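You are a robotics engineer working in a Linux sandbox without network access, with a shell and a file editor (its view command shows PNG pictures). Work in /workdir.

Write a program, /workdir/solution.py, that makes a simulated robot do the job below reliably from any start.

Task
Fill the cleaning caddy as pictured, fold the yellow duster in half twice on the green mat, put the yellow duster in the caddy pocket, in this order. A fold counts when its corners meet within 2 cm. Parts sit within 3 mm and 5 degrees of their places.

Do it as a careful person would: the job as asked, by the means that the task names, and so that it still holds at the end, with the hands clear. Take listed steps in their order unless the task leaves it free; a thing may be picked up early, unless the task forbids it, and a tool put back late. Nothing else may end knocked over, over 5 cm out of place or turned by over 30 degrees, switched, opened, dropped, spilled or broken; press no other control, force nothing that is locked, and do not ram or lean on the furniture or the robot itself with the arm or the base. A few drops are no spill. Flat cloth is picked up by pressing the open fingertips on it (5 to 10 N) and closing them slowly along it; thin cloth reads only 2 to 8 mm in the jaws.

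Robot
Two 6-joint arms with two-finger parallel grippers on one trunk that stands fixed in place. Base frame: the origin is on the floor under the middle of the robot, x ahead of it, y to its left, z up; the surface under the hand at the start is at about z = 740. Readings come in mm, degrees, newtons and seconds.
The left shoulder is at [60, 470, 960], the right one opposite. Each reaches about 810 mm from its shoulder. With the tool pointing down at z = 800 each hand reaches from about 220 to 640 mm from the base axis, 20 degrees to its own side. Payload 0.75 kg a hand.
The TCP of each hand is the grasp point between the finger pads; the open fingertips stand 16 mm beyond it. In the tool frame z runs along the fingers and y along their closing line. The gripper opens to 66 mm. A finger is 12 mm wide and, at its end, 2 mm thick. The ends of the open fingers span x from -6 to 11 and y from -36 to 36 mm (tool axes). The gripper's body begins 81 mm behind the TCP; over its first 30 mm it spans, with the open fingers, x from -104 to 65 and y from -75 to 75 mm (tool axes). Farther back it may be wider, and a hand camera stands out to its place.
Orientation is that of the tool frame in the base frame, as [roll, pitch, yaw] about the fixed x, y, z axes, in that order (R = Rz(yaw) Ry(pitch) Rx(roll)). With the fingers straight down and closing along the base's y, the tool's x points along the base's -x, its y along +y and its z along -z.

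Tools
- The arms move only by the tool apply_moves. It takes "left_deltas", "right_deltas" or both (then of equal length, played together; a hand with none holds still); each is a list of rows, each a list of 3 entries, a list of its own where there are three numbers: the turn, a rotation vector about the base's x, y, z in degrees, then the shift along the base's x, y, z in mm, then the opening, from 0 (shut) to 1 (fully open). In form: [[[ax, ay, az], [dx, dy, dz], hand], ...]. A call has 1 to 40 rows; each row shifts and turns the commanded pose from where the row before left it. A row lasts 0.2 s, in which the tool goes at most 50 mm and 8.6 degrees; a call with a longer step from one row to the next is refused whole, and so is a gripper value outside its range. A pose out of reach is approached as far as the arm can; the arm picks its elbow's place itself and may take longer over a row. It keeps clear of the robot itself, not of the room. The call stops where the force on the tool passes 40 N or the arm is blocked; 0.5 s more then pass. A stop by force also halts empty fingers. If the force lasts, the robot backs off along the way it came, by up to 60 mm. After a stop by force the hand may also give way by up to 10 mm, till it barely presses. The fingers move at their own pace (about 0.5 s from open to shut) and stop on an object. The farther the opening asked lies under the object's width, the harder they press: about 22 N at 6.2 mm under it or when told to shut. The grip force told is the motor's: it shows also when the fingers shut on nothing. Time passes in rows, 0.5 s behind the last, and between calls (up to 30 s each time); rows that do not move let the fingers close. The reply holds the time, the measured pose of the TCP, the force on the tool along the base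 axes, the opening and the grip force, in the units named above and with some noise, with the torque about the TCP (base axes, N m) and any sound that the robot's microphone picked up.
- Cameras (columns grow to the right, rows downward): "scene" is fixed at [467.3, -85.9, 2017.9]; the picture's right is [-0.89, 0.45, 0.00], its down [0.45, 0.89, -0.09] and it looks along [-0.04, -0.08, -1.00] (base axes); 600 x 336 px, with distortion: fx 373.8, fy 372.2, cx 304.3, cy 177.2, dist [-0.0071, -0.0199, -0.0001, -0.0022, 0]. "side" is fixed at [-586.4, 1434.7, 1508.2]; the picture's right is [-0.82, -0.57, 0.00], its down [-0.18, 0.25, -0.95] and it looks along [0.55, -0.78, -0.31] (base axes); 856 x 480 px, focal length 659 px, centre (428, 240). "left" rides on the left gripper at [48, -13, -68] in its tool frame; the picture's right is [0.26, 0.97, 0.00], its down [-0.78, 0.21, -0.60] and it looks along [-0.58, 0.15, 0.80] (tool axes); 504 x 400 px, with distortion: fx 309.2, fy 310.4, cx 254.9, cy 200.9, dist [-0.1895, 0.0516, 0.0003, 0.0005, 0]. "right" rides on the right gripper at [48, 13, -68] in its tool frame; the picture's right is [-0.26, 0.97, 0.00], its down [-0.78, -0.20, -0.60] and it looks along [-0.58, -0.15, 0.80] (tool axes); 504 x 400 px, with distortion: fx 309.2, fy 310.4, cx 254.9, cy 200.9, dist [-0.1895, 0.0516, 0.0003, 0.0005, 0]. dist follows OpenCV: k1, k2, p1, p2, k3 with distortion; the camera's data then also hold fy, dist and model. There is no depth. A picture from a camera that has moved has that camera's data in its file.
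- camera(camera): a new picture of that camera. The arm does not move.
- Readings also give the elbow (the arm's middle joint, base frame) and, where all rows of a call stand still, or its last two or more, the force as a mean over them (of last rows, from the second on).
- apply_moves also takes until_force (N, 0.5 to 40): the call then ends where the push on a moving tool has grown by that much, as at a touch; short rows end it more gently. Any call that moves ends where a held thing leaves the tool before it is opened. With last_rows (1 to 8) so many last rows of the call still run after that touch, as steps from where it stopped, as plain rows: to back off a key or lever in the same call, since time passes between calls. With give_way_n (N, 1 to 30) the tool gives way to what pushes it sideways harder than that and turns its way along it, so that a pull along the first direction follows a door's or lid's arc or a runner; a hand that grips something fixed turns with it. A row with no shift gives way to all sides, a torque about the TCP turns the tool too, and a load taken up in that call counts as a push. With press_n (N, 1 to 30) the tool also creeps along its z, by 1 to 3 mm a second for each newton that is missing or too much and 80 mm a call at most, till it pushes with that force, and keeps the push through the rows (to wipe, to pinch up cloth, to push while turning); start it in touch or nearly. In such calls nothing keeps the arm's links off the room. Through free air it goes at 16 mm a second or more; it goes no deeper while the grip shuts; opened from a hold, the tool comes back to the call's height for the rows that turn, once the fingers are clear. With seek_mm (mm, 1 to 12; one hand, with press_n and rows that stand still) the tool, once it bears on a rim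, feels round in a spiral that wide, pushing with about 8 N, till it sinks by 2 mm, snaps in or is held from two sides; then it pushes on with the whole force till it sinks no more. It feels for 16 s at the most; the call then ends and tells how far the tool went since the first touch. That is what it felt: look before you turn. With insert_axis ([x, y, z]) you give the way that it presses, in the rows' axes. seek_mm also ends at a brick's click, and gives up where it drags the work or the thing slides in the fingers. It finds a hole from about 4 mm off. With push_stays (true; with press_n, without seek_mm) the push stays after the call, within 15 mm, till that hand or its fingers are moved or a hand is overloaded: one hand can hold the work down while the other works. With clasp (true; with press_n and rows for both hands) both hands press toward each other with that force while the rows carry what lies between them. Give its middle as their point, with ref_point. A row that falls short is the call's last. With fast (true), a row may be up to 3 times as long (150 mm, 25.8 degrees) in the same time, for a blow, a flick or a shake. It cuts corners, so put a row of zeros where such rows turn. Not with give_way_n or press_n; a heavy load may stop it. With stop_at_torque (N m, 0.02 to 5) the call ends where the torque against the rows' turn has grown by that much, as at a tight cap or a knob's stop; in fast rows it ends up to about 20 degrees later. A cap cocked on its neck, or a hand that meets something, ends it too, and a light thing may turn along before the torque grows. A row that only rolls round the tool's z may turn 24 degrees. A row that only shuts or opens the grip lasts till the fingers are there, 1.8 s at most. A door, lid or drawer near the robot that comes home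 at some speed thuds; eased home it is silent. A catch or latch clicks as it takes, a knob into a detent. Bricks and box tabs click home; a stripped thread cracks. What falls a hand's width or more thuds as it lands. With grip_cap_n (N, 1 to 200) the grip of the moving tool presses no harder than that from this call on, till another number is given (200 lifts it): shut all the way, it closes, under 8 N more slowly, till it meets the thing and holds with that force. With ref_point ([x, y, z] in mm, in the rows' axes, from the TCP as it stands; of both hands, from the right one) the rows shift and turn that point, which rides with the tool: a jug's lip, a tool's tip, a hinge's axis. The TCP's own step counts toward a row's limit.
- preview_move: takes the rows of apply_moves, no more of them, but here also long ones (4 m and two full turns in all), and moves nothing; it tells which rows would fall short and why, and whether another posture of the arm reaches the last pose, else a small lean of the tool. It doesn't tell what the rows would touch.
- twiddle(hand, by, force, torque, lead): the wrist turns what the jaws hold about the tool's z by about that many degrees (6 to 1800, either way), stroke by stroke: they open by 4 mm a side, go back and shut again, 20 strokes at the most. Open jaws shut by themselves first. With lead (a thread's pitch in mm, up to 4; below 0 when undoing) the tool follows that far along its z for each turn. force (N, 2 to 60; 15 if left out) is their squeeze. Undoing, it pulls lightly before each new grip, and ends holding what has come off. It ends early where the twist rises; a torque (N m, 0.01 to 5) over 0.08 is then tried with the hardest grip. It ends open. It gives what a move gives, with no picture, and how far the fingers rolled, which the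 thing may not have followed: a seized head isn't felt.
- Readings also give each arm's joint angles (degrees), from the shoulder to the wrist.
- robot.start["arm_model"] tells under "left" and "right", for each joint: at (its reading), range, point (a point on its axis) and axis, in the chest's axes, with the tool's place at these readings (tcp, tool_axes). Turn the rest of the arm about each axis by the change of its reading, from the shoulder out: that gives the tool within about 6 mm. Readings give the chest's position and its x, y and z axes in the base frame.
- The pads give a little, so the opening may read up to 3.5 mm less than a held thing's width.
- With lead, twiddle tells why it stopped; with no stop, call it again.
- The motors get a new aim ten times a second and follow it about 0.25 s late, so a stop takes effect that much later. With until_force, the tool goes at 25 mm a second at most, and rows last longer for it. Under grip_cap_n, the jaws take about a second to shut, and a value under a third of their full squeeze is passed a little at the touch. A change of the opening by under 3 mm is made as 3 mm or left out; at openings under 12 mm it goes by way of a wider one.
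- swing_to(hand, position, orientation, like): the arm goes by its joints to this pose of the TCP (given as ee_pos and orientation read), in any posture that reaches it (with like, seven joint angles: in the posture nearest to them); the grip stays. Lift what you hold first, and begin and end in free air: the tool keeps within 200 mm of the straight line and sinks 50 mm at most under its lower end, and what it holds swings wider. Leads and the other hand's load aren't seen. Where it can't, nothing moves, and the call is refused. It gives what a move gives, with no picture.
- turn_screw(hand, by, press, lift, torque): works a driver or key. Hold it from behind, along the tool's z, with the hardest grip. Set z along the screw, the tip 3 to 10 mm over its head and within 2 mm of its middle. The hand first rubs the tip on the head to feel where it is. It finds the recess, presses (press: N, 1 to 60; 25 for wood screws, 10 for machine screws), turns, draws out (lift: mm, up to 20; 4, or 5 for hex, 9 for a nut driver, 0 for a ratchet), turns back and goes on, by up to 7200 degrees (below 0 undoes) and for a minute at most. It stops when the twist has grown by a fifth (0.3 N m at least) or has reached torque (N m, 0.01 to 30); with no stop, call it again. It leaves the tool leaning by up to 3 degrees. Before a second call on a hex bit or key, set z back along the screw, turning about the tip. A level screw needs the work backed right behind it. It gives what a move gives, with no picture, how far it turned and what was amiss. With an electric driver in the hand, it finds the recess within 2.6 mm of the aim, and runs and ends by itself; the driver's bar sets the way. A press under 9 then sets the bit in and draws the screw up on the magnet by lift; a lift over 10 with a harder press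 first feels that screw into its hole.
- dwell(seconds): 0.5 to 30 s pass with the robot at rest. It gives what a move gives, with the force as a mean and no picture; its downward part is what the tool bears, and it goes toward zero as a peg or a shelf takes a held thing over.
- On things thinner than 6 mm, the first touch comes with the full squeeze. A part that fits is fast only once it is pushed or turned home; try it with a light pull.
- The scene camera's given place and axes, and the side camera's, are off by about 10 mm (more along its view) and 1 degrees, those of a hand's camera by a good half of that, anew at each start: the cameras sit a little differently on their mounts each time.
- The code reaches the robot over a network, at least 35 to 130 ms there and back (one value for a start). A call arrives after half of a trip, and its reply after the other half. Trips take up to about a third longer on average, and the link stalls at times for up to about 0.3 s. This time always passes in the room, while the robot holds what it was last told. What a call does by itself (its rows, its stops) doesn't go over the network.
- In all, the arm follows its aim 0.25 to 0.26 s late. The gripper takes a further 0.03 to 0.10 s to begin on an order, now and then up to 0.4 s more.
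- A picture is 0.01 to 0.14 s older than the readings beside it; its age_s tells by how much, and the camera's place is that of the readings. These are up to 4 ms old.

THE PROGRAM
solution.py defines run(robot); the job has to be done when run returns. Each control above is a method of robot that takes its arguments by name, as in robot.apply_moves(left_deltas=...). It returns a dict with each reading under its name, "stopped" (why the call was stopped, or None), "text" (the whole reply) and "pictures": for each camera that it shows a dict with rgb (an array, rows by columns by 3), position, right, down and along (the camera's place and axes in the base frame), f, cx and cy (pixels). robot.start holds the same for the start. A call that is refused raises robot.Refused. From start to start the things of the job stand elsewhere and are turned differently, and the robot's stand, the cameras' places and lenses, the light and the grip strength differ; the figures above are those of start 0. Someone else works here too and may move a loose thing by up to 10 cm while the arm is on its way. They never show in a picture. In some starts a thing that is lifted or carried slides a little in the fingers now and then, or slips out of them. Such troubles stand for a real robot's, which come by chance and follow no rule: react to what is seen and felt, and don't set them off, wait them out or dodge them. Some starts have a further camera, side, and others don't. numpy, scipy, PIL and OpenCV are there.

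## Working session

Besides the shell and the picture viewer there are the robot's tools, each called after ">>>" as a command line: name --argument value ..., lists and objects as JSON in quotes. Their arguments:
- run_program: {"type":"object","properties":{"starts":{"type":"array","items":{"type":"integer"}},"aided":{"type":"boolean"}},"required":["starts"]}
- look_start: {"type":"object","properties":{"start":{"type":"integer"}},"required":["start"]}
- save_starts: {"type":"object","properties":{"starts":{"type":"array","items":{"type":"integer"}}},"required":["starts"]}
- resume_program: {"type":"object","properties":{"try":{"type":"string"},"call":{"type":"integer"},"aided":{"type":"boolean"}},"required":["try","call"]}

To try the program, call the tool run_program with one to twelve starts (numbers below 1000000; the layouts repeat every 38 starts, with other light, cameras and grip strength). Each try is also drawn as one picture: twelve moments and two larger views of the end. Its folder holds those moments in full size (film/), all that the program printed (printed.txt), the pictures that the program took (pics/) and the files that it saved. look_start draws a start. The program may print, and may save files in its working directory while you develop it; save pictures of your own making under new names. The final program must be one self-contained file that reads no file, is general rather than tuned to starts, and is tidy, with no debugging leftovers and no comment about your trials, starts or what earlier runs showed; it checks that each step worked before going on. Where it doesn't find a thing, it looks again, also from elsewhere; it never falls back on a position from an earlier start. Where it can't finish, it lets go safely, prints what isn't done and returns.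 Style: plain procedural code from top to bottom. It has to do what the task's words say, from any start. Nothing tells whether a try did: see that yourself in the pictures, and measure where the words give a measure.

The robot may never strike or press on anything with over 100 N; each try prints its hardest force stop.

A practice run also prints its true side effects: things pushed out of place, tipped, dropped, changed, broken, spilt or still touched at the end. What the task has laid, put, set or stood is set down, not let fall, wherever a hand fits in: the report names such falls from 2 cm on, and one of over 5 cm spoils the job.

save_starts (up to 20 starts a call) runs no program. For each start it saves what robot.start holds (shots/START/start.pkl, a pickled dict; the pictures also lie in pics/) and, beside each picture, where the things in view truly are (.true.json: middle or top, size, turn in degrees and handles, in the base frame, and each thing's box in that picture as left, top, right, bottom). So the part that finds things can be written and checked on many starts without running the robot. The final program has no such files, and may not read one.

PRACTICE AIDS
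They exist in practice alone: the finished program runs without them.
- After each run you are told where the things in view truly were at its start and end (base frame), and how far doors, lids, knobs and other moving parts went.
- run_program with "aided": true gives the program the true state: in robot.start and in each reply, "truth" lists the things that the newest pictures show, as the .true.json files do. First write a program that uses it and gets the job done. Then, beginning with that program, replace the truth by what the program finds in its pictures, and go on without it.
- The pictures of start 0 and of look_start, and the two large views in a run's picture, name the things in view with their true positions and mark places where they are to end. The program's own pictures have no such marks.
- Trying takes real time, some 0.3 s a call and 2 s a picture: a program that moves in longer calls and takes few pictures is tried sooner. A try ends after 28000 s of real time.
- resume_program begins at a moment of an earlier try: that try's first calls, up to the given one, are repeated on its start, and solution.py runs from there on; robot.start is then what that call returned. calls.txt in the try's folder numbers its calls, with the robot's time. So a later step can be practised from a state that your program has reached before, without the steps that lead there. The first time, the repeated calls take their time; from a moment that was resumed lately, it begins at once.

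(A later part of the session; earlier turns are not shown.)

>>> run_program --starts '[1012,1013,1014,1015,1016,1017,1018,1019,1020,1021,1022,1023]'

```text
start 1012: the program ran to its end; ended at 1172 s after 542 calls; force stops 0; side effects: none; picture: runs/063_start1012/film.png
truly, at the start (base frame, mm): cleaning caddy middle [533.0, -518.0, 753.0], turned -92.0 degrees; contact spray can middle [695.0, 291.0, 792.0], turned 4.0 degrees; key polish bottle middle [628.0, 195.0, 788.0], turned 156.0 degrees; swab tube middle [468.0, 201.0, 782.0], turned -130.0 degrees; key brush middle [349.0, 369.0, 786.0], turned -141.0 degrees; head cleaner bottle middle [567.0, 247.0, 775.0], turned 18.0 degrees; fader grease pot middle [524.0, 349.0, 763.0], turned 174.0 degrees; dust blower middle [386.0, 174.0, 794.0], turned 65.0 degrees; cleaning cassette box middle [334.0, 254.0, 773.0], turned -90.0 degrees; screen wipes pack middle [310.0, 158.0, 770.0], turned 12.0 degrees; yellow duster middle [457.0, -100.0, 743.0], its own corners [[298.0, 31.0, 743.0], [324.0, -249.0, 744.0], [607.0, -227.0, 743.0], [581.0, 53.0, 743.0]], 100% lying open; green mat top [460.0, -85.0, 742.0], turned -90.0 degrees; caddy pocket top [460.0, -515.0, 746.0], turned -92.0 degrees; yellow patch plug middle [343.0, 634.0, 745.0], turned -177.0 degrees; yellow patch plug middle [387.0, 634.0, 745.0], turned -176.0 degrees; modular synth middle [490.0, 805.0, 772.0], turned -90.0 degrees
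truly, at the end (base frame, mm): cleaning caddy middle [536.0, -518.0, 753.0], turned -93.0 degrees; contact spray can middle [685.0, -452.0, 798.0], turned -47.0 degrees; key polish bottle middle [683.0, -505.0, 794.0], turned 47.0 degrees; swab tube middle [681.0, -554.0, 788.0], turned 78.0 degrees; key brush middle [678.0, -601.0, 792.0], turned 97.0 degrees; head cleaner bottle middle [630.0, -447.0, 781.0], turned -67.0 degrees; fader grease pot middle [624.0, -506.0, 769.0], turned 66.0 degrees; dust blower middle [624.0, -577.0, 800.0], turned -57.0 degrees; cleaning cassette box middle [577.0, -480.0, 779.0], turned 87.0 degrees; screen wipes pack middle [575.0, -580.0, 776.0], turned -93.0 degrees; yellow duster middle [462.0, -521.0, 752.0], its own corners [[414.0, -448.0, 747.0], [408.0, -449.0, 753.0], [403.0, -448.0, 750.0], [405.0, -446.0, 748.0]], 26% lying open; green mat top [460.0, -85.0, 742.0], turned -90.0 degrees; caddy pocket top [463.0, -515.0, 746.0], turned -93.0 degrees; yellow patch plug middle [343.0, 634.0, 745.0], turned -177.0 degrees; yellow patch plug middle [387.0, 634.0, 745.0], turned -176.0 degrees; yellow patch lead middle [365.0, 537.0, 742.0]
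Done: the caddy is filled, and the duster lies folded in its pocket.

start 1013: the program ran to its end; ended at 1024 s after 488 calls; force stops 0; side effects: none; picture: runs/063_start1013/film.png
truly, at the start (base frame, mm): cleaning caddy middle [457.0, -351.0, 753.0], turned -86.0 degrees; contact spray can middle [427.0, 279.0, 792.0], turned 131.0 degrees; key polish bottle middle [557.0, 435.0, 788.0], turned 116.0 degrees; swab tube middle [473.0, 352.0, 782.0], turned -149.0 degrees; key brush middle [659.0, 313.0, 786.0], turned -10.0 degrees; head cleaner bottle middle [732.0, 371.0, 775.0], turned -66.0 degrees; fader grease pot middle [599.0, 293.0, 763.0], turned -95.0 degrees; dust blower middle [498.0, 279.0, 794.0], turned -48.0 degrees; cleaning cassette box middle [350.0, 383.0, 773.0], turned -75.0 degrees; screen wipes pack middle [316.0, 279.0, 770.0], turned -15.0 degrees; yellow duster middle [448.0, -10.0, 743.0], its own corners [[298.0, 131.0, 743.0], [306.0, -150.0, 744.0], [590.0, -146.0, 743.0], [581.0, 135.0, 743.0]], 100% lying open; green mat top [460.0, 15.0, 742.0], turned -90.0 degrees; caddy pocket top [384.0, -356.0, 746.0], turned -86.0 degrees; orange patch lead middle [455.0, 562.0, 742.0]; purple patch lead middle [545.0, 562.0, 742.0]; caddy leaflet middle [744.0, 15.0, 873.0], turned -90.0 degrees
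truly, at the end (base frame, mm): cleaning caddy middle [457.0, -351.0, 753.0], turned -86.0 degrees; contact spray can middle [597.0, -269.0, 798.0], turned 60.0 degrees; key polish bottle middle [601.0, -321.0, 794.0], turned 15.0 degrees; swab tube middle [605.0, -373.0, 788.0], turned -167.0 degrees; key brush middle [606.0, -416.0, 792.0], turned -111.0 degrees; head cleaner bottle middle [541.0, -272.0, 781.0], turned -153.0 degrees; fader grease pot middle [542.0, -330.0, 769.0], turned -169.0 degrees; dust blower middle [549.0, -400.0, 800.0], turned -133.0 degrees; cleaning cassette box middle [494.0, -309.0, 779.0], turned -85.0 degrees; screen wipes pack middle [501.0, -407.0, 776.0], turned -86.0 degrees; yellow duster middle [398.0, -350.0, 758.0], its own corners [[356.0, -297.0, 747.0], [311.0, -305.0, 750.0], [311.0, -304.0, 748.0], [322.0, -307.0, 747.0]], 25% lying open; green mat top [460.0, 15.0, 742.0], turned -90.0 degrees; caddy pocket top [383.0, -356.0, 746.0], turned -86.0 degrees; yellow patch lead middle [365.0, 637.0, 742.0]; yellow patch plug middle [343.0, 734.0, 745.0], turned -177.0 degrees; yellow patch plug middle [387.0, 734.0, 745.0], turned -176.0 degrees
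Done: the caddy is filled, and the duster lies folded in its pocket.

start 1014: the program ran to its end; ended at 1164 s after 566 calls; force stops 0; side effects: none; picture: runs/063_start1014/film.png
truly, at the start (base frame, mm): cleaning caddy middle [447.0, -435.0, 754.0], turned -14.0 degrees; contact spray can middle [479.0, 185.0, 792.0], turned -93.0 degrees; key polish bottle middle [625.0, 175.0, 788.0], turned -66.0 degrees; swab tube middle [284.0, 190.0, 782.0], turned -54.0 degrees; key brush middle [468.0, 290.0, 786.0], turned -52.0 degrees; head cleaner bottle middle [682.0, 268.0, 775.0], turned -102.0 degrees; fader grease pot middle [555.0, 213.0, 763.0], turned -162.0 degrees; dust blower middle [404.0, 176.0, 794.0], turned 80.0 degrees; cleaning cassette box middle [421.0, 279.0, 773.0], turned -97.0 degrees; screen wipes pack middle [621.0, 293.0, 770.0], turned 95.0 degrees; yellow duster middle [464.0, -70.0, 743.0], its own corners [[300.0, 55.0, 743.0], [337.0, -224.0, 744.0], [619.0, -191.0, 743.0], [582.0, 88.0, 743.0]], 100% lying open; green mat top [460.0, -85.0, 742.0], turned -90.0 degrees; caddy pocket top [430.0, -507.0, 747.0], turned -14.0 degrees; yellow patch plug middle [343.0, 634.0, 745.0], turned -177.0 degrees; yellow patch plug middle [387.0, 634.0, 745.0], turned -176.0 degrees; orange patch plug middle [433.0, 559.0, 745.0], turned -177.0 degrees
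truly, at the end (base frame, mm): cleaning caddy middle [447.0, -435.0, 754.0], turned -14.0 degrees; contact spray can middle [413.0, -276.0, 800.0], turned 119.0 degrees; key polish bottle middle [464.0, -290.0, 796.0], turned -121.0 degrees; swab tube middle [513.0, -301.0, 790.0], turned -126.0 degrees; key brush middle [556.0, -313.0, 794.0], turned -141.0 degrees; head cleaner bottle middle [398.0, -331.0, 783.0], turned -145.0 degrees; fader grease pot middle [454.0, -346.0, 771.0], turned -179.0 degrees; dust blower middle [522.0, -362.0, 801.0], turned 81.0 degrees; cleaning cassette box middle [419.0, -388.0, 780.0], turned 166.0 degrees; screen wipes pack middle [515.0, -410.0, 777.0], turned 166.0 degrees; yellow duster middle [428.0, -508.0, 755.0], its own corners [[378.0, -433.0, 748.0], [393.0, -429.0, 754.0], [382.0, -427.0, 750.0], [380.0, -424.0, 748.0]], 26% lying open; green mat top [460.0, -85.0, 742.0], turned -90.0 degrees; caddy pocket top [430.0, -506.0, 747.0], turned -14.0 degrees; yellow patch plug middle [343.0, 634.0, 745.0], turned -177.0 degrees; yellow patch plug middle [387.0, 634.0, 745.0], turned -176.0 degrees; yellow patch lead middle [365.0, 537.0, 742.0]
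Mishap: the duster's lowest layer was not caught
Done: the caddy is filled, and the duster lies folded in its pocket.

start 1015: the program ran to its end; ended at 1132 s after 530 calls; force stops 0; side effects: none; picture: runs/063_start1015/film.png
truly, at the start (base frame, mm): cleaning caddy middle [585.0, -465.0, 753.0], turned 83.0 degrees; contact spray can middle [714.0, 220.0, 792.0], turned 90.0 degrees; key polish bottle middle [489.0, 269.0, 788.0], turned -38.0 degrees; swab tube middle [367.0, 165.0, 782.0], turned 158.0 degrees; key brush middle [504.0, 357.0, 786.0], turned -55.0 degrees; head cleaner bottle middle [311.0, 119.0, 775.0], turned -18.0 degrees; fader grease pot middle [351.0, 348.0, 763.0], turned 162.0 degrees; dust blower middle [685.0, 316.0, 794.0], turned -57.0 degrees; cleaning cassette box middle [408.0, 251.0, 773.0], turned -64.0 degrees; screen wipes pack middle [488.0, 160.0, 770.0], turned -6.0 degrees; yellow duster middle [454.0, -72.0, 743.0], its own corners [[300.0, 65.0, 743.0], [316.0, -216.0, 744.0], [600.0, -204.0, 743.0], [583.0, 76.0, 743.0]], 100% lying open; green mat top [460.0, -85.0, 742.0], turned -90.0 degrees; caddy pocket top [658.0, -475.0, 746.0], turned 83.0 degrees; yellow patch plug middle [343.0, 634.0, 745.0], turned -177.0 degrees; yellow patch plug middle [387.0, 634.0, 745.0], turned -176.0 degrees; modular synth middle [490.0, 805.0, 772.0], turned -90.0 degrees
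truly, at the end (base frame, mm): cleaning caddy middle [585.0, -465.0, 753.0], turned 83.0 degrees; contact spray can middle [431.0, -519.0, 798.0], turned 53.0 degrees; key polish bottle middle [438.0, -466.0, 794.0], turned 119.0 degrees; swab tube middle [445.0, -415.0, 788.0], turned -27.0 degrees; key brush middle [450.0, -372.0, 792.0], turned -152.0 degrees; head cleaner bottle middle [488.0, -527.0, 781.0], turned -176.0 degrees; fader grease pot middle [497.0, -470.0, 769.0], turned 77.0 degrees; dust blower middle [504.0, -399.0, 800.0], turned -168.0 degrees; cleaning cassette box middle [542.0, -500.0, 779.0], turned -97.0 degrees; screen wipes pack middle [553.0, -401.0, 776.0], turned -97.0 degrees; yellow duster middle [661.0, -486.0, 754.0], its own corners [[613.0, -411.0, 747.0], [607.0, -415.0, 753.0], [604.0, -414.0, 748.0], [609.0, -412.0, 747.0]], 25% lying open; green mat top [460.0, -85.0, 742.0], turned -90.0 degrees; caddy pocket top [658.0, -475.0, 746.0], turned 83.0 degrees; yellow patch plug middle [343.0, 634.0, 745.0], turned -177.0 degrees; yellow patch plug middle [387.0, 634.0, 745.0], turned -176.0 degrees; yellow patch lead middle [365.0, 537.0, 742.0]
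Mishap: the duster does not lie neatly in the pocket
Not done: the duster does not lie folded in the pocket.

start 1016: the program ran to its end; ended at 1035 s after 491 calls; force stops 0; side effects: none; picture: runs/063_start1016/film.png
truly, at the start (base frame, mm): cleaning caddy middle [490.0, -366.0, 753.0], turned 2.0 degrees; contact spray can middle [555.0, 246.0, 792.0], turned 83.0 degrees; key polish bottle middle [480.0, 340.0, 788.0], turned -82.0 degrees; swab tube middle [410.0, 280.0, 782.0], turned -178.0 degrees; key brush middle [463.0, 444.0, 786.0], turned 178.0 degrees; head cleaner bottle middle [553.0, 327.0, 775.0], turned 62.0 degrees; fader grease pot middle [717.0, 328.0, 763.0], turned -17.0 degrees; dust blower middle [301.0, 338.0, 794.0], turned -21.0 degrees; cleaning cassette box middle [421.0, 370.0, 773.0], turned -91.0 degrees; screen wipes pack middle [546.0, 400.0, 770.0], turned 59.0 degrees; yellow duster middle [461.0, 14.0, 743.0], its own corners [[304.0, 148.0, 743.0], [326.0, -132.0, 744.0], [609.0, -115.0, 743.0], [587.0, 165.0, 743.0]], 100% lying open; green mat top [460.0, 15.0, 742.0], turned -90.0 degrees; caddy pocket top [492.0, -439.0, 746.0], turned 2.0 degrees; orange patch lead middle [455.0, 562.0, 742.0]; caddy leaflet middle [744.0, 25.0, 873.0], turned -89.0 degrees; purple patch lead middle [545.0, 562.0, 742.0]
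truly, at the end (base frame, mm): cleaning caddy middle [490.0, -366.0, 753.0], turned 2.0 degrees; contact spray can middle [414.0, -223.0, 798.0], turned 10.0 degrees; key polish bottle middle [467.0, -221.0, 794.0], turned -176.0 degrees; swab tube middle [516.0, -220.0, 788.0], turned 139.0 degrees; key brush middle [561.0, -219.0, 792.0], turned 91.0 degrees; head cleaner bottle middle [413.0, -280.0, 781.0], turned 80.0 degrees; fader grease pot middle [472.0, -279.0, 769.0], turned -61.0 degrees; dust blower middle [544.0, -276.0, 800.0], turned -4.0 degrees; cleaning cassette box middle [449.0, -327.0, 779.0], turned -178.0 degrees; screen wipes pack middle [549.0, -324.0, 776.0], turned 2.0 degrees; yellow duster middle [491.0, -439.0, 753.0], its own corners [[425.0, -385.0, 747.0], [421.0, -379.0, 753.0], [417.0, -380.0, 750.0], [421.0, -378.0, 749.0]], 27% lying open; green mat top [460.0, 15.0, 742.0], turned -90.0 degrees; caddy pocket top [492.0, -439.0, 746.0], turned 2.0 degrees; yellow patch lead middle [365.0, 637.0, 742.0]; orange patch plug middle [433.0, 659.0, 745.0], turned -177.0 degrees; orange patch lead middle [455.0, 562.0, 742.0]
Done: the caddy is filled, and the duster lies folded in its pocket.

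start 1017: the program ran to its end; ended at 1128 s after 533 calls; force stops 0; side effects: none; picture: runs/063_start1017/film.png
truly, at the start (base frame, mm): cleaning caddy middle [525.0, -422.0, 753.0], turned -87.0 degrees; contact spray can middle [521.0, 173.0, 792.0], turned -106.0 degrees; key polish bottle middle [636.0, 304.0, 788.0], turned 53.0 degrees; swab tube middle [735.0, 222.0, 782.0], turned 55.0 degrees; key brush middle [678.0, 382.0, 786.0], turned -26.0 degrees; head cleaner bottle middle [327.0, 267.0, 775.0], turned -81.0 degrees; fader grease pot middle [306.0, 173.0, 763.0], turned 9.0 degrees; dust blower middle [591.0, 160.0, 794.0], turned 154.0 degrees; cleaning cassette box middle [381.0, 286.0, 773.0], turned -79.0 degrees; screen wipes pack middle [493.0, 278.0, 770.0], turned -91.0 degrees; yellow duster middle [485.0, -105.0, 743.0], its own corners [[325.0, 25.0, 743.0], [353.0, -254.0, 744.0], [636.0, -230.0, 743.0], [608.0, 49.0, 743.0]], 100% lying open; green mat top [460.0, -85.0, 742.0], turned -90.0 degrees; caddy pocket top [451.0, -426.0, 746.0], turned -87.0 degrees; modular synth middle [490.0, 805.0, 772.0], turned -90.0 degrees; yellow patch plug middle [387.0, 634.0, 745.0], turned -176.0 degrees; yellow patch plug middle [343.0, 634.0, 745.0], turned -177.0 degrees
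truly, at the end (base frame, mm): cleaning caddy middle [524.0, -422.0, 753.0], turned -87.0 degrees; contact spray can middle [666.0, -343.0, 798.0], turned 165.0 degrees; key polish bottle middle [668.0, -397.0, 794.0], turned -49.0 degrees; swab tube middle [671.0, -445.0, 788.0], turned -135.0 degrees; key brush middle [673.0, -492.0, 792.0], turned -127.0 degrees; head cleaner bottle middle [610.0, -345.0, 781.0], turned 176.0 degrees; fader grease pot middle [611.0, -401.0, 769.0], turned -61.0 degrees; dust blower middle [617.0, -475.0, 800.0], turned 67.0 degrees; cleaning cassette box middle [562.0, -380.0, 779.0], turned 92.0 degrees; screen wipes pack middle [567.0, -479.0, 776.0], turned -88.0 degrees; yellow duster middle [459.0, -431.0, 754.0], its own corners [[404.0, -366.0, 747.0], [394.0, -367.0, 753.0], [389.0, -362.0, 750.0], [396.0, -366.0, 748.0]], 27% lying open; green mat top [460.0, -85.0, 742.0], turned -90.0 degrees; caddy pocket top [451.0, -426.0, 746.0], turned -87.0 degrees; yellow patch plug middle [343.0, 634.0, 745.0], turned -177.0 degrees; yellow patch plug middle [387.0, 634.0, 745.0], turned -176.0 degrees; yellow patch lead middle [365.0, 537.0, 742.0]
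Mishap: stopped in row 7 (right hand): the held thing left the tool; the commanded pose is now the measured one
Mishap: the fader grease pot is not where it was
Done: the caddy is filled, and the duster lies folded in its pocket.

start 1018: the program ran to its end; ended at 1018 s after 495 calls; force stops 0; side effects: none; picture: runs/063_start1018/film.png
truly, at the start (base frame, mm): cleaning caddy middle [471.0, -436.0, 753.0], turned -88.0 degrees; contact spray can middle [579.0, 319.0, 792.0], turned 16.0 degrees; key polish bottle middle [561.0, 232.0, 788.0], turned 97.0 degrees; swab tube middle [497.0, 171.0, 782.0], turned -61.0 degrees; key brush middle [564.0, 179.0, 786.0], turned -85.0 degrees; head cleaner bottle middle [337.0, 241.0, 775.0], turned 111.0 degrees; fader grease pot middle [430.0, 146.0, 763.0], turned -165.0 degrees; dust blower middle [290.0, 165.0, 794.0], turned 145.0 degrees; cleaning cassette box middle [391.0, 285.0, 773.0], turned -104.0 degrees; screen wipes pack middle [347.0, 158.0, 770.0], turned 89.0 degrees; yellow duster middle [461.0, -86.0, 743.0], its own corners [[304.0, 48.0, 743.0], [326.0, -232.0, 744.0], [609.0, -215.0, 743.0], [587.0, 65.0, 743.0]], 100% lying open; green mat top [460.0, -85.0, 742.0], turned -90.0 degrees; caddy pocket top [397.0, -439.0, 746.0], turned -88.0 degrees
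truly, at the end (base frame, mm): cleaning caddy middle [471.0, -436.0, 753.0], turned -88.0 degrees; contact spray can middle [614.0, -359.0, 798.0], turned -147.0 degrees; key polish bottle middle [616.0, -414.0, 794.0], turned 53.0 degrees; swab tube middle [618.0, -462.0, 788.0], turned 121.0 degrees; key brush middle [620.0, -509.0, 792.0], turned -174.0 degrees; head cleaner bottle middle [558.0, -361.0, 781.0], turned 9.0 degrees; fader grease pot middle [559.0, -417.0, 769.0], turned 121.0 degrees; dust blower middle [563.0, -490.0, 800.0], turned 117.0 degrees; cleaning cassette box middle [510.0, -394.0, 779.0], turned 92.0 degrees; screen wipes pack middle [513.0, -496.0, 776.0], turned 92.0 degrees; yellow duster middle [398.0, -444.0, 753.0], its own corners [[335.0, -379.0, 747.0], [333.0, -382.0, 753.0], [329.0, -378.0, 750.0], [331.0, -380.0, 748.0]], 26% lying open; green mat top [460.0, -85.0, 742.0], turned -90.0 degrees; caddy pocket top [398.0, -439.0, 746.0], turned -88.0 degrees; yellow patch lead middle [365.0, 537.0, 742.0]; orange patch plug middle [433.0, 559.0, 745.0], turned -177.0 degrees; orange patch lead middle [455.0, 462.0, 742.0]
Done: the caddy is filled, and the duster lies folded in its pocket.

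start 1019: the program ran to its end; ended at 844 s after 461 calls; force stops 0; side effects: none; picture: runs/063_start1019/film.png
truly, at the start (base frame, mm): cleaning caddy middle [511.0, -458.0, 753.0], turned 96.0 degrees; contact spray can middle [779.0, 224.0, 792.0], turned 89.0 degrees; key polish bottle middle [489.0, 215.0, 788.0], turned 144.0 degrees; swab tube middle [568.0, 187.0, 782.0], turned -85.0 degrees; key brush middle [575.0, 259.0, 786.0], turned -2.0 degrees; head cleaner bottle middle [391.0, 282.0, 775.0], turned 164.0 degrees; fader grease pot middle [303.0, 208.0, 763.0], turned 132.0 degrees; dust blower middle [703.0, 348.0, 794.0], turned -127.0 degrees; cleaning cassette box middle [464.0, 359.0, 773.0], turned -106.0 degrees; screen wipes pack middle [409.0, 194.0, 770.0], turned -88.0 degrees; yellow duster middle [444.0, -20.0, 743.0], its own corners [[287.0, 114.0, 743.0], [309.0, -166.0, 744.0], [592.0, -149.0, 743.0], [570.0, 131.0, 743.0]], 100% lying open; green mat top [460.0, -35.0, 742.0], turned -90.0 degrees; caddy pocket top [584.0, -451.0, 746.0], turned 96.0 degrees; modular synth middle [490.0, 855.0, 772.0], turned -90.0 degrees; yellow patch plug middle [387.0, 684.0, 745.0], turned -176.0 degrees; yellow patch plug middle [343.0, 684.0, 745.0], turned -177.0 degrees
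truly, at the end (base frame, mm): cleaning caddy middle [512.0, -458.0, 753.0], turned 96.0 degrees; contact spray can middle [779.0, 224.0, 792.0], turned 89.0 degrees; key polish bottle middle [370.0, -492.0, 794.0], turned 36.0 degrees; swab tube middle [364.0, -443.0, 788.0], turned -79.0 degrees; key brush middle [359.0, -398.0, 792.0], turned -83.0 degrees; head cleaner bottle middle [431.0, -540.0, 781.0], turned 41.0 degrees; fader grease pot middle [427.0, -483.0, 769.0], turned 51.0 degrees; dust blower middle [417.0, -411.0, 800.0], turned 134.0 degrees; cleaning cassette box middle [477.0, -501.0, 779.0], turned -84.0 degrees; screen wipes pack middle [466.0, -403.0, 776.0], turned -84.0 degrees; yellow duster middle [444.0, -20.0, 743.0], its own corners [[287.0, 114.0, 743.0], [309.0, -167.0, 744.0], [592.0, -149.0, 743.0], [570.0, 131.0, 743.0]], 100% lying open; green mat top [460.0, -35.0, 742.0], turned -90.0 degrees; caddy pocket top [585.0, -451.0, 746.0], turned 96.0 degrees; yellow patch plug middle [343.0, 684.0, 745.0], turned -177.0 degrees; yellow patch lead middle [365.0, 587.0, 742.0]; yellow patch plug middle [387.0, 684.0, 745.0], turned -176.0 degrees
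Mishap: an arm fell short of its goal
Mishap: an arm fell short of its goal
Mishap: the contact spray can has to be taken in another way
Mishap: there is no way to take the contact spray can
Mishap: there is no way to take the contact spray can
Not done: the caddy lacks the contact spray can; the duster is neither folded nor put away.

start 1020: the program ran to its end; ended at 1051 s after 503 calls; force stops 0; side effects: none; picture: runs/063_start1020/film.png
truly, at the start (base frame, mm): cleaning caddy middle [469.0, -414.0, 753.0], turned -69.0 degrees; contact spray can middle [512.0, 405.0, 792.0], turned 49.0 degrees; key polish bottle middle [549.0, 244.0, 788.0], turned -20.0 degrees; swab tube middle [291.0, 359.0, 782.0], turned -171.0 degrees; key brush middle [348.0, 298.0, 786.0], turned 113.0 degrees; head cleaner bottle middle [578.0, 183.0, 775.0], turned -117.0 degrees; fader grease pot middle [471.0, 219.0, 763.0], turned -130.0 degrees; dust blower middle [670.0, 279.0, 794.0], turned -149.0 degrees; cleaning cassette box middle [423.0, 338.0, 773.0], turned -114.0 degrees; screen wipes pack middle [601.0, 388.0, 770.0], turned 96.0 degrees; yellow duster middle [456.0, -16.0, 743.0], its own corners [[287.0, 103.0, 743.0], [336.0, -174.0, 744.0], [616.0, -130.0, 743.0], [567.0, 146.0, 743.0]], 100% lying open; green mat top [460.0, -35.0, 742.0], turned -90.0 degrees; caddy pocket top [401.0, -441.0, 746.0], turned -69.0 degrees; modular synth middle [490.0, 855.0, 772.0], turned -90.0 degrees; yellow patch plug middle [387.0, 684.0, 745.0], turned -176.0 degrees; yellow patch plug middle [343.0, 684.0, 745.0], turned -177.0 degrees
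truly, at the end (base frame, mm): cleaning caddy middle [469.0, -414.0, 753.0], turned -69.0 degrees; contact spray can middle [578.0, -294.0, 798.0], turned -110.0 degrees; key polish bottle middle [598.0, -343.0, 794.0], turned -120.0 degrees; swab tube middle [615.0, -389.0, 788.0], turned 31.0 degrees; key brush middle [632.0, -433.0, 792.0], turned 30.0 degrees; head cleaner bottle middle [527.0, -313.0, 781.0], turned 174.0 degrees; fader grease pot middle [546.0, -368.0, 769.0], turned 161.0 degrees; dust blower middle [573.0, -435.0, 800.0], turned 111.0 degrees; cleaning cassette box middle [491.0, -362.0, 779.0], turned -68.0 degrees; screen wipes pack middle [528.0, -455.0, 776.0], turned 111.0 degrees; yellow duster middle [396.0, -442.0, 754.0], its own corners [[315.0, -394.0, 747.0], [314.0, -413.0, 752.0], [309.0, -414.0, 747.0], [311.0, -412.0, 747.0]], 25% lying open; green mat top [460.0, -35.0, 742.0], turned -90.0 degrees; caddy pocket top [401.0, -441.0, 746.0], turned -69.0 degrees; yellow patch plug middle [343.0, 684.0, 745.0], turned -177.0 degrees; yellow patch lead middle [365.0, 587.0, 742.0]; yellow patch plug middle [387.0, 684.0, 745.0], turned -176.0 degrees
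Mishap: the duster's lowest layer was not caught
Done: the caddy is filled, and the duster lies folded in its pocket.

start 1021: the program ran to its end; ended at 1016 s after 469 calls; force stops 0; side effects: none; picture: runs/063_start1021/film.png
truly, at the start (base frame, mm): cleaning caddy middle [515.0, -527.0, 753.0], turned 80.0 degrees; contact spray can middle [741.0, 209.0, 792.0], turned -140.0 degrees; key polish bottle middle [474.0, 91.0, 788.0], turned -123.0 degrees; swab tube middle [673.0, 172.0, 782.0], turned 92.0 degrees; key brush middle [567.0, 203.0, 786.0], turned 17.0 degrees; head cleaner bottle middle [380.0, 232.0, 775.0], turned 105.0 degrees; fader grease pot middle [749.0, 330.0, 763.0], turned 89.0 degrees; dust blower middle [374.0, 106.0, 794.0], turned -36.0 degrees; cleaning cassette box middle [488.0, 186.0, 773.0], turned -57.0 degrees; screen wipes pack middle [655.0, 98.0, 770.0], turned -92.0 degrees; yellow duster middle [515.0, -152.0, 743.0], its own corners [[358.0, -18.0, 743.0], [380.0, -298.0, 744.0], [663.0, -281.0, 743.0], [641.0, -1.0, 743.0]], 100% lying open; green mat top [510.0, -135.0, 742.0], turned -90.0 degrees; caddy pocket top [588.0, -539.0, 746.0], turned 80.0 degrees; yellow patch plug middle [393.0, 584.0, 745.0], turned -177.0 degrees; yellow patch plug middle [437.0, 584.0, 745.0], turned -176.0 degrees; modular synth middle [540.0, 755.0, 772.0], turned -90.0 degrees
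truly, at the end (base frame, mm): cleaning caddy middle [516.0, -527.0, 753.0], turned 80.0 degrees; contact spray can middle [361.0, -573.0, 798.0], turned -42.0 degrees; key polish bottle middle [369.0, -519.0, 794.0], turned 59.0 degrees; swab tube middle [379.0, -470.0, 788.0], turned 90.0 degrees; key brush middle [386.0, -426.0, 792.0], turned -68.0 degrees; head cleaner bottle middle [414.0, -583.0, 781.0], turned -12.0 degrees; fader grease pot middle [427.0, -527.0, 769.0], turned 49.0 degrees; dust blower middle [437.0, -456.0, 800.0], turned 29.0 degrees; cleaning cassette box middle [469.0, -559.0, 779.0], turned -100.0 degrees; screen wipes pack middle [485.0, -460.0, 776.0], turned -100.0 degrees; yellow duster middle [593.0, -535.0, 752.0], its own corners [[552.0, -459.0, 747.0], [534.0, -465.0, 750.0], [537.0, -459.0, 748.0], [540.0, -460.0, 747.0]], 26% lying open; green mat top [510.0, -135.0, 742.0], turned -90.0 degrees; caddy pocket top [588.0, -539.0, 746.0], turned 80.0 degrees; yellow patch plug middle [393.0, 584.0, 745.0], turned -177.0 degrees; yellow patch plug middle [437.0, 584.0, 745.0], turned -176.0 degrees; yellow patch lead middle [415.0, 487.0, 742.0]
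Done: the caddy is filled, and the duster lies folded in its pocket.

start 1022: the program ran to its end; ended at 1065 s after 488 calls; force stops 0; side effects: none; picture: runs/063_start1022/film.png
truly, at the start (base frame, mm): cleaning caddy middle [476.0, -510.0, 753.0], turned -75.0 degrees; contact spray can middle [524.0, 141.0, 792.0], turned -15.0 degrees; key polish bottle middle [614.0, 357.0, 788.0], turned 78.0 degrees; swab tube middle [679.0, 246.0, 782.0], turned -69.0 degrees; key brush middle [614.0, 268.0, 786.0], turned -136.0 degrees; head cleaner bottle middle [569.0, 74.0, 775.0], turned 6.0 degrees; fader grease pot middle [367.0, 297.0, 763.0], turned 168.0 degrees; dust blower middle [672.0, 144.0, 794.0], turned -118.0 degrees; cleaning cassette box middle [434.0, 195.0, 773.0], turned -104.0 degrees; screen wipes pack middle [356.0, 118.0, 770.0], turned -18.0 degrees; yellow duster middle [461.0, -136.0, 743.0], its own corners [[304.0, -2.0, 743.0], [326.0, -282.0, 744.0], [609.0, -265.0, 743.0], [587.0, 15.0, 743.0]], 100% lying open; green mat top [460.0, -135.0, 742.0], turned -90.0 degrees; caddy pocket top [405.0, -529.0, 746.0], turned -75.0 degrees; yellow patch plug middle [343.0, 584.0, 745.0], turned -177.0 degrees; yellow patch plug middle [387.0, 584.0, 745.0], turned -176.0 degrees; modular synth middle [490.0, 755.0, 772.0], turned -90.0 degrees
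truly, at the end (base frame, mm): cleaning caddy middle [474.0, -509.0, 753.0], turned -75.0 degrees; contact spray can middle [596.0, -401.0, 798.0], turned -150.0 degrees; key polish bottle middle [610.0, -454.0, 794.0], turned -26.0 degrees; swab tube middle [622.0, -500.0, 788.0], turned 133.0 degrees; key brush middle [634.0, -544.0, 792.0], turned 105.0 degrees; head cleaner bottle middle [541.0, -415.0, 781.0], turned -69.0 degrees; fader grease pot middle [556.0, -472.0, 769.0], turned 62.0 degrees; dust blower middle [574.0, -540.0, 800.0], turned -135.0 degrees; cleaning cassette box middle [502.0, -460.0, 779.0], turned 106.0 degrees; screen wipes pack middle [528.0, -556.0, 776.0], turned -75.0 degrees; yellow duster middle [402.0, -531.0, 753.0], its own corners [[327.0, -491.0, 747.0], [316.0, -494.0, 752.0], [313.0, -491.0, 750.0], [320.0, -491.0, 748.0]], 27% lying open; green mat top [460.0, -135.0, 742.0], turned -90.0 degrees; caddy pocket top [403.0, -529.0, 746.0], turned -75.0 degrees; yellow patch plug middle [343.0, 584.0, 745.0], turned -177.0 degrees; yellow patch plug middle [387.0, 584.0, 745.0], turned -176.0 degrees; yellow patch lead middle [365.0, 487.0, 742.0]
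Done: the caddy is filled, and the duster lies folded in its pocket.

start 1023: the program ran to its end; ended at 1114 s after 522 calls; force stops 0; side effects: none; picture: runs/063_start1023/film.png
truly, at the start (base frame, mm): cleaning caddy middle [490.0, -356.0, 753.0], turned -81.0 degrees; contact spray can middle [571.0, 366.0, 792.0], turned 55.0 degrees; key polish bottle middle [707.0, 328.0, 788.0], turned 86.0 degrees; swab tube middle [522.0, 458.0, 782.0], turned -173.0 degrees; key brush middle [667.0, 275.0, 786.0], turned 84.0 degrees; head cleaner bottle middle [543.0, 247.0, 775.0], turned -121.0 degrees; fader grease pot middle [292.0, 258.0, 763.0], turned -75.0 degrees; dust blower middle [332.0, 388.0, 794.0], turned -108.0 degrees; cleaning cassette box middle [427.0, 340.0, 773.0], turned -60.0 degrees; screen wipes pack middle [492.0, 244.0, 770.0], turned -95.0 degrees; yellow duster middle [478.0, 32.0, 743.0], its own corners [[322.0, 167.0, 743.0], [342.0, -114.0, 744.0], [625.0, -98.0, 743.0], [605.0, 182.0, 743.0]], 100% lying open; green mat top [460.0, 15.0, 742.0], turned -90.0 degrees; caddy pocket top [417.0, -368.0, 746.0], turned -81.0 degrees; yellow patch plug middle [343.0, 734.0, 745.0], turned -177.0 degrees; yellow patch plug middle [387.0, 734.0, 745.0], turned -176.0 degrees; yellow patch lead middle [365.0, 637.0, 742.0]
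truly, at the end (base frame, mm): cleaning caddy middle [489.0, -356.0, 753.0], turned -81.0 degrees; contact spray can middle [621.0, -262.0, 798.0], turned 5.0 degrees; key polish bottle middle [629.0, -315.0, 794.0], turned 6.0 degrees; swab tube middle [637.0, -364.0, 788.0], turned 167.0 degrees; key brush middle [645.0, -408.0, 792.0], turned -12.0 degrees; head cleaner bottle middle [565.0, -269.0, 781.0], turned 142.0 degrees; fader grease pot middle [573.0, -327.0, 769.0], turned -164.0 degrees; dust blower middle [586.0, -398.0, 800.0], turned 158.0 degrees; cleaning cassette box middle [522.0, -311.0, 779.0], turned 100.0 degrees; screen wipes pack middle [538.0, -409.0, 776.0], turned 99.0 degrees; yellow duster middle [413.0, -370.0, 753.0], its own corners [[341.0, -320.0, 747.0], [337.0, -319.0, 752.0], [334.0, -316.0, 750.0], [336.0, -321.0, 748.0]], 26% lying open; green mat top [460.0, 15.0, 742.0], turned -90.0 degrees; caddy pocket top [417.0, -368.0, 746.0], turned -81.0 degrees; yellow patch lead middle [365.0, 637.0, 742.0]; yellow patch plug middle [343.0, 734.0, 745.0], turned -177.0 degrees; yellow patch plug middle [387.0, 734.0, 745.0], turned -176.0 degrees
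Mishap: stopped in row 8 (right hand): the held thing left the tool; the commanded pose is now the measured one
Done: the caddy is filled, and the duster lies folded in its pocket.
```

```bash
cd /workdir; cat /tmp/all.txt | cut -c1-150; for s in 1013 1014 1015 1020 1021; do echo "--- $s"; grep -A100 '== screen' runs/063_start$s/say.txt | grep -v '^\[[0-9]* [0-9]*s\]    ' | cut -c1-170; done; grep -h under runs/063*/say.txt
```

```text
0 410 -185 plan 5.9 room 86 [21.  0.] [  0. 1 | plan 9.9 room 35 [36.  0.] [0. 0.] | plan3 2.2 [-182.   10.    0.    0.
1 460 -135 plan 4.9 room 61 [9. 0.] [  0. 180 | plan 10.0 room 34 [36.  0.] [0. 0. | plan3 2.0 [-179.   15.    0.    0.
2 510 -35 plan 5.0 room 61 [9. 0.] [  0. 180 | plan 10.5 room 34 [36.  0.] [0. 0. | plan3 2.1 [-173.   15.    0.    0.
3 460 -85 plan 4.5 room 61 [9. 0.] [  0. 180 | plan 10.0 room 34 [36.  0.] [0. 0. | plan3 2.0 [-167.   15.    0.    0.
4 460 15 plan 4.3 room 56 [6. 0.] [  0. 180 | plan 10.3 room 25 [30.  0.] [-3.   | plan3 1.9 [-170.   10.    0.    0.
5 460 -35 plan 4.4 room 61 [9. 0.] [  0. 180 | plan 10.0 room 34 [36.  0.] [0. 0. | plan3 2.4 [-164.   20.    0.    0.
6 460 15 plan 4.2 room 56 [6. 0.] [  0. 180 | plan 10.3 room 25 [30.  0.] [-3.   | plan3 1.9 [-170.   10.    0.    0.
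7 460 15 plan 4.3 room 56 [6. 0.] [  0. 180 | plan 10.3 room 25 [30.  0.] [-3.   | plan3 2.0 [-174.   10.    0.    0.
8 460 15 plan 4.3 room 56 [6. 0.] [  0. 180 | plan 10.3 room 25 [30.  0.] [-3.   | plan3 2.0 [-183.   10.    0.    0.
9 460 -85 plan 4.4 room 61 [9. 0.] [  0. 180 | plan 10.0 room 34 [36.  0.] [0. 0. | plan3 2.3 [-170.   20.    0.    0.
10 460 15 plan 4.3 room 56 [6. 0.] [  0. 180 | plan 10.3 room 25 [30.  0.] [-3.   | plan3 1.9 [-186.   15.    0.    0.
11 460 -35 plan 4.6 room 91 [0. 0.] [0. 0.] [ | plan 10.0 room 34 [36.  0.] [0. 0. | plan3 2.2 [-183.   10.    0.    0.
12 460 15 plan 4.2 room 56 [6. 0.] [  0. 180 | plan 10.3 room 25 [30.  0.] [-3.   | plan3 2.0 [-192.   10.    0.    0.
13 460 15 plan 4.3 room 56 [6. 0.] [  0. 180 | plan 10.3 room 25 [30.  0.] [-3.   | plan3 2.1 [-172.   20.    0.    0.
14 460 -85 plan 4.5 room 61 [9. 0.] [  0. 180 | plan 10.0 room 34 [36.  0.] [0. 0. | plan3 2.0 [-180.   10.    0.    0.
15 460 -85 plan 4.5 room 61 [9. 0.] [  0. 180 | plan 10.0 room 34 [36.  0.] [0. 0. | plan3 2.1 [-175.    5.    0.    0.
16 510 -135 plan 6.4 room 86 [21.  0.] [  0. 1 | plan 10.7 room 34 [36.  0.] [0. 0. | plan3 5.7 [-87.   5. -24. 180.]
17 510 -35 plan 5.7 room 86 [0. 0.] [3. 0.] [ | plan 10.5 room 34 [36.  0.] [0. 0. | plan3 2.2 [-173.   10.    0.    0.
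18 460 -35 plan 4.5 room 61 [9. 0.] [  0. 180 | plan 10.0 room 34 [36.  0.] [0. 0. | plan3 1.9 [-173.   15.    0.    0.
19 460 -135 plan 5.1 room 66 [12.  0.] [  0. 1 | plan 10.0 room 34 [36.  0.] [0. 0. | plan3 2.1 [-172.   15.    0.  180.
20 460 -85 plan 4.5 room 61 [9. 0.] [  0. 180 | plan 10.0 room 34 [36.  0.] [0. 0. | plan3 2.1 [-175.   10.    0.    0.
21 460 -85 plan 4.6 room 61 [9. 0.] [  0. 180 | plan 10.0 room 34 [36.  0.] [0. 0. | plan3 2.1 [-184.   10.    0.    0.
22 460 15 plan 4.3 room 56 [6. 0.] [  0. 180 | plan 10.3 room 25 [30.  0.] [-3.   | plan3 1.9 [-166.   10.    0.    0.
23 410 -35 plan 4.3 room 56 [6. 0.] [  0. 180 | plan 9.8 room 35 [36.  0.] [0. 0.] | plan3 2.0 [-178.    5.    0.    0.
24 460 -85 plan 4.5 room 61 [9. 0.] [  0. 180 | plan 10.0 room 34 [36.  0.] [0. 0. | plan3 2.1 [-182.   10.    0.    0.
25 460 15 plan 4.2 room 56 [6. 0.] [  0. 180 | plan 10.3 room 25 [30.  0.] [-3.   | plan3 2.0 [-176.   10.    0.    0.
26 460 -85 plan 5.2 room 86 [0. 0.] [3. 0.] [ | plan 10.0 room 34 [36.  0.] [0. 0. | plan3 2.2 [-194.   10.    0.    0.
27 460 -85 plan 4.4 room 61 [9. 0.] [  0. 180 | plan 10.0 room 34 [36.  0.] [0. 0. | plan3 2.6 [-187.   25.    0.    0.
28 460 15 plan 5.2 room 86 [0. 0.] [3. 0.] [ | plan 10.3 room 25 [30.  0.] [-3.   | plan3 2.0 [-178.   15.    0.    0.
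29 460 -85 plan 4.6 room 61 [9. 0.] [  0. 180 | plan 10.0 room 34 [36.  0.] [0. 0. | plan3 2.0 [-177.   10.    0.    0.
30 460 -85 plan 4.5 room 61 [9. 0.] [  0. 180 | plan 10.0 room 34 [36.  0.] [0. 0. | plan3 2.1 [-178.    5.    0.    0.
31 460 -35 plan 4.4 room 56 [6. 0.] [  0. 180 | plan 10.0 room 34 [36.  0.] [0. 0. | plan3 2.2 [-174.   20.    0.    0.
32 460 -35 plan 4.4 room 56 [6. 0.] [  0. 180 | plan 10.0 room 34 [36.  0.] [0. 0. | plan3 2.1 [-159.   10.    0.  180.
33 510 -135 plan 7.0 room 101 [27.  0.] [  0.  | plan 10.7 room 34 [36.  0.] [0. 0. | plan3 2.3 [-190.   20.    0.    0.
34 460 -135 plan 4.9 room 61 [9. 0.] [  0. 180 | plan 10.0 room 34 [36.  0.] [0. 0. | plan3 2.0 [-165.   10.    0.  180.
35 460 15 plan 4.4 room 56 [6. 0.] [  0. 180 | plan 10.3 room 25 [30.  0.] [-3.   | plan3 1.9 [-171.   10.    0.    0.
36 460 15 plan 4.3 room 56 [6. 0.] [  0. 180 | plan 10.3 room 25 [30.  0.] [-3.   | plan3 2.0 [-173.   20.    0.    0.
37 510 -85 plan 5.5 room 66 [12.  0.] [  0. 1 | plan 10.5 room 34 [36.  0.] [0. 0. | plan3 2.3 [-192.   20.    0.    0.
--- 1013
[352 710s] == screen wipes pack
[395 784s] == cleaning cassette box
[440 861s] seen [275 271 278 273] 0.961
[440 861s] R  overhang 383
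[440 861s] plan 4.2 room 56 [6. 0.] [  0. 180.] [ 0  0  0  0  0 45 45 41 29 15 10] [ 0  0  0  0  0 45 45 41 29 25 25]
[444 877s] stray 0
[447 889s] gaps 1.9 2.7
[452 912s] R1 
[454 919s] seen [136 277 139 274] 0.491
[454 919s] R  overhang 388
[454 919s] plan 9.9 room 31 [30.  0.] [0. 0.] [ 0  0  0  0  0 50 50 45 30 25 25] [ 0  0  0  0  0 40 40 30 20 10  5]
[458 938s] stray 0
[459 938s] edge -0.5
[466 952s] gaps 6.1 3.0
[472 980s] seen [138 135 138 131] 0.253
[472 980s] R  overhang 266
[472 980s] plan3 2.0 [-176.   10.    0.    0.]
[475 990s] stray 12
[476 995s] gaps 8.0
[478 998s] under 0.12 
[480 1006s] hang  6.1
[483 1016s] R3 
[485 1021s] seen [138 122 124 132] 0.239
[485 1021s] R  overhang -3
--- 1014
[385 750s] == screen wipes pack
[437 844s] == cleaning cassette box
[501 960s] seen [277 275 277 274] 0.970
[501 960s] R  overhang 516
[501 960s] plan 5.7 room 82 [0. 0.] [6. 0.] [ 0  0  0  0  0 45 40 31 14  0  0] [ 0  0  0  0  0 45 45 41 29 25 25]
[505 976s] stray 0
[512 992s] gaps 1.8 2.2
[517 1014s] R1 
[519 1020s] seen [134 279 137 273] 0.492
[519 1020s] R  overhang 447
[519 1020s] plan 9.6 room 32 [30.  0.] [0. 0.] [ 0  0  0  0  0 50 50 45 30 20 15] [ 0  0  0  0  0 45 45 35 30 15 10]
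[523 1039s] stray 0
[524 1039s] edge 2.0
[528 1053s] gaps 3.2 2.0
[534 1080s] seen [137 129 135 131] 0.246
[534 1080s] R  overhang 352
[534 1080s] plan3 2.2 [-103.   25.    0.  180.]
[537 1089s] stray 0
[539 1095s] gaps 7.2
[541 1098s] under 0.00 
[544 1105s] TROUBLE the duster's lowest layer was not caught
[548 1114s] seen [130 129 123 136] 0.227
[548 1114s] R  overhang 345
[548 1114s] plan3 2.3 [-193.   10.    0.    0.]
[551 1124s] stray 0
[553 1130s] gaps 8.2
[555 1133s] under 0.60 
[558 1144s] hang  8.0
[561 1154s] R3 
[563 1158s] seen [132 132 123 144] 0.236
[563 1158s] R  overhang -12
--- 1015
[389 798s] == screen wipes pack
[433 876s] == cleaning cassette box
[478 959s] seen [278 271 279 274] 0.972
[478 959s] R  overhang 442
[478 959s] plan 4.4 room 61 [9. 0.] [  0. 180.] [ 0  0  0  0  0 45 45 41 19  5  5] [ 0  0  0  0  0 45 45 41 29 25 25]
[482 975s] stray 0
[488 990s] gaps 2.2 2.2
[493 1012s] R1 
[495 1019s] seen [133 277 138 275] 0.498
[495 1019s] R  overhang 406
[495 1019s] plan 9.3 room 28 [27.  0.] [0. 0.] [ 0  0  0  0  0 50 50 45 30 20 20] [ 0  0  0  0  0 45 45 35 30 20 15]
[499 1039s] stray 0
[500 1039s] edge 4.5
[506 1054s] gaps 3.2 3.2
[513 1082s] seen [136 132 133 137] 0.258
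[513 1082s] R  overhang 314
[513 1082s] plan3 2.5 [-187.   25.    0.    0.]
[516 1092s] stray 0
[517 1097s] gaps 5.4
[519 1100s] under 0.45 
[522 1113s] hang  4.7
[525 1123s] R3 
[527 1128s] seen [189 149 137 143] 0.285
[527 1128s] R  overhang 10
[527 1128s] TROUBLE the duster does not lie neatly in the pocket
--- 1020
[353 704s] == screen wipes pack
[396 784s] == cleaning cassette box
[442 866s] seen [277 274 277 274] 0.968
[442 866s] R  overhang 449
[442 866s] plan 4.4 room 56 [6. 0.] [  0. 180.] [ 0  0  0  0  0 45 45 36 19  5  0] [ 0  0  0  0  0 45 45 41 29 25 25]
[446 882s] stray 3
[449 891s] gaps 2.2 2.2
[454 914s] R1 
[456 921s] seen [133 276 137 274] 0.489
[456 921s] R  overhang 409
[456 921s] plan 9.6 room 31 [30.  0.] [0. 0.] [ 0  0  0  0  0 50 50 45 30 20 20] [ 0  0  0  0  0 45 45 35 30 15 15]
[460 941s] stray 0
[461 941s] edge 2.5
[466 950s] gaps 3.1 2.0
[472 978s] seen [134 132 134 136] 0.244
[472 978s] R  overhang 268
[472 978s] plan3 2.1 [-158.   10.    0.  180.]
[475 986s] stray 0
[477 992s] gaps 3.7
[479 995s] under 0.00 
[482 1001s] TROUBLE the duster's lowest layer was not caught
[486 1010s] seen [119 133 124 136] 0.231
[486 1010s] R  overhang 266
[486 1010s] plan3 2.1 [-158.   10.    0.  180.]
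[489 1018s] stray 18
[491 1024s] gaps 8.1
[493 1027s] under 0.03 
[495 1035s] hang  7.9
[498 1045s] R3 
[500 1048s] seen [125 139 110 142] 0.240
[500 1048s] R  overhang -10
--- 1021
[321 655s] == screen wipes pack
[364 736s] == cleaning cassette box
[418 838s] seen [277 274 276 273] 0.968
[418 838s] R  overhang 444
[418 838s] plan 7.0 room 101 [27.  0.] [  0. 180.] [  0 -10   0   0   0  45  45  41  19   5   0] [ 0  0  0  0  0 45 45 41 29 25 25]
[422 855s] stray 36
[426 868s] gaps 3.1 2.7
[431 895s] R1 
[433 903s] seen [133 279 137 274] 0.484
[433 903s] R  overhang 456
[433 903s] plan 10.2 room 38 [36.  0.] [0. 0.] [ 0  0  0  0  0 50 50 45 30 15 10] [ 0  0  0  0  0 40 40 30 20  5  5]
[437 921s] stray 22
[438 921s] edge 1.5
[444 935s] gaps 5.5 2.1
[450 966s] seen [134 133 131 132] 0.241
[450 966s] R  overhang 383
[450 966s] plan3 2.3 [-190.   20.    0.    0.]
[453 976s] stray 0
[456 982s] gaps 4.4
[458 985s] under 0.39 
[461 998s] hang  4.2
[464 1008s] R3 
[466 1012s] seen [132 131 127 140] 0.251
[466 1012s] R  overhang -16
[531 1140s] under 0.67 
[478 998s] under 0.12 
[541 1098s] under 0.00 
[555 1133s] under 0.60 
[519 1100s] under 0.45 
[480 1005s] under 0.22 
[522 1101s] under 0.81 
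[484 990s] under 0.49 
[479 995s] under 0.00 
[493 1027s] under 0.03 
[458 985s] under 0.39 
[477 1038s] under 0.05 
[512 1086s] under 0.48 
```

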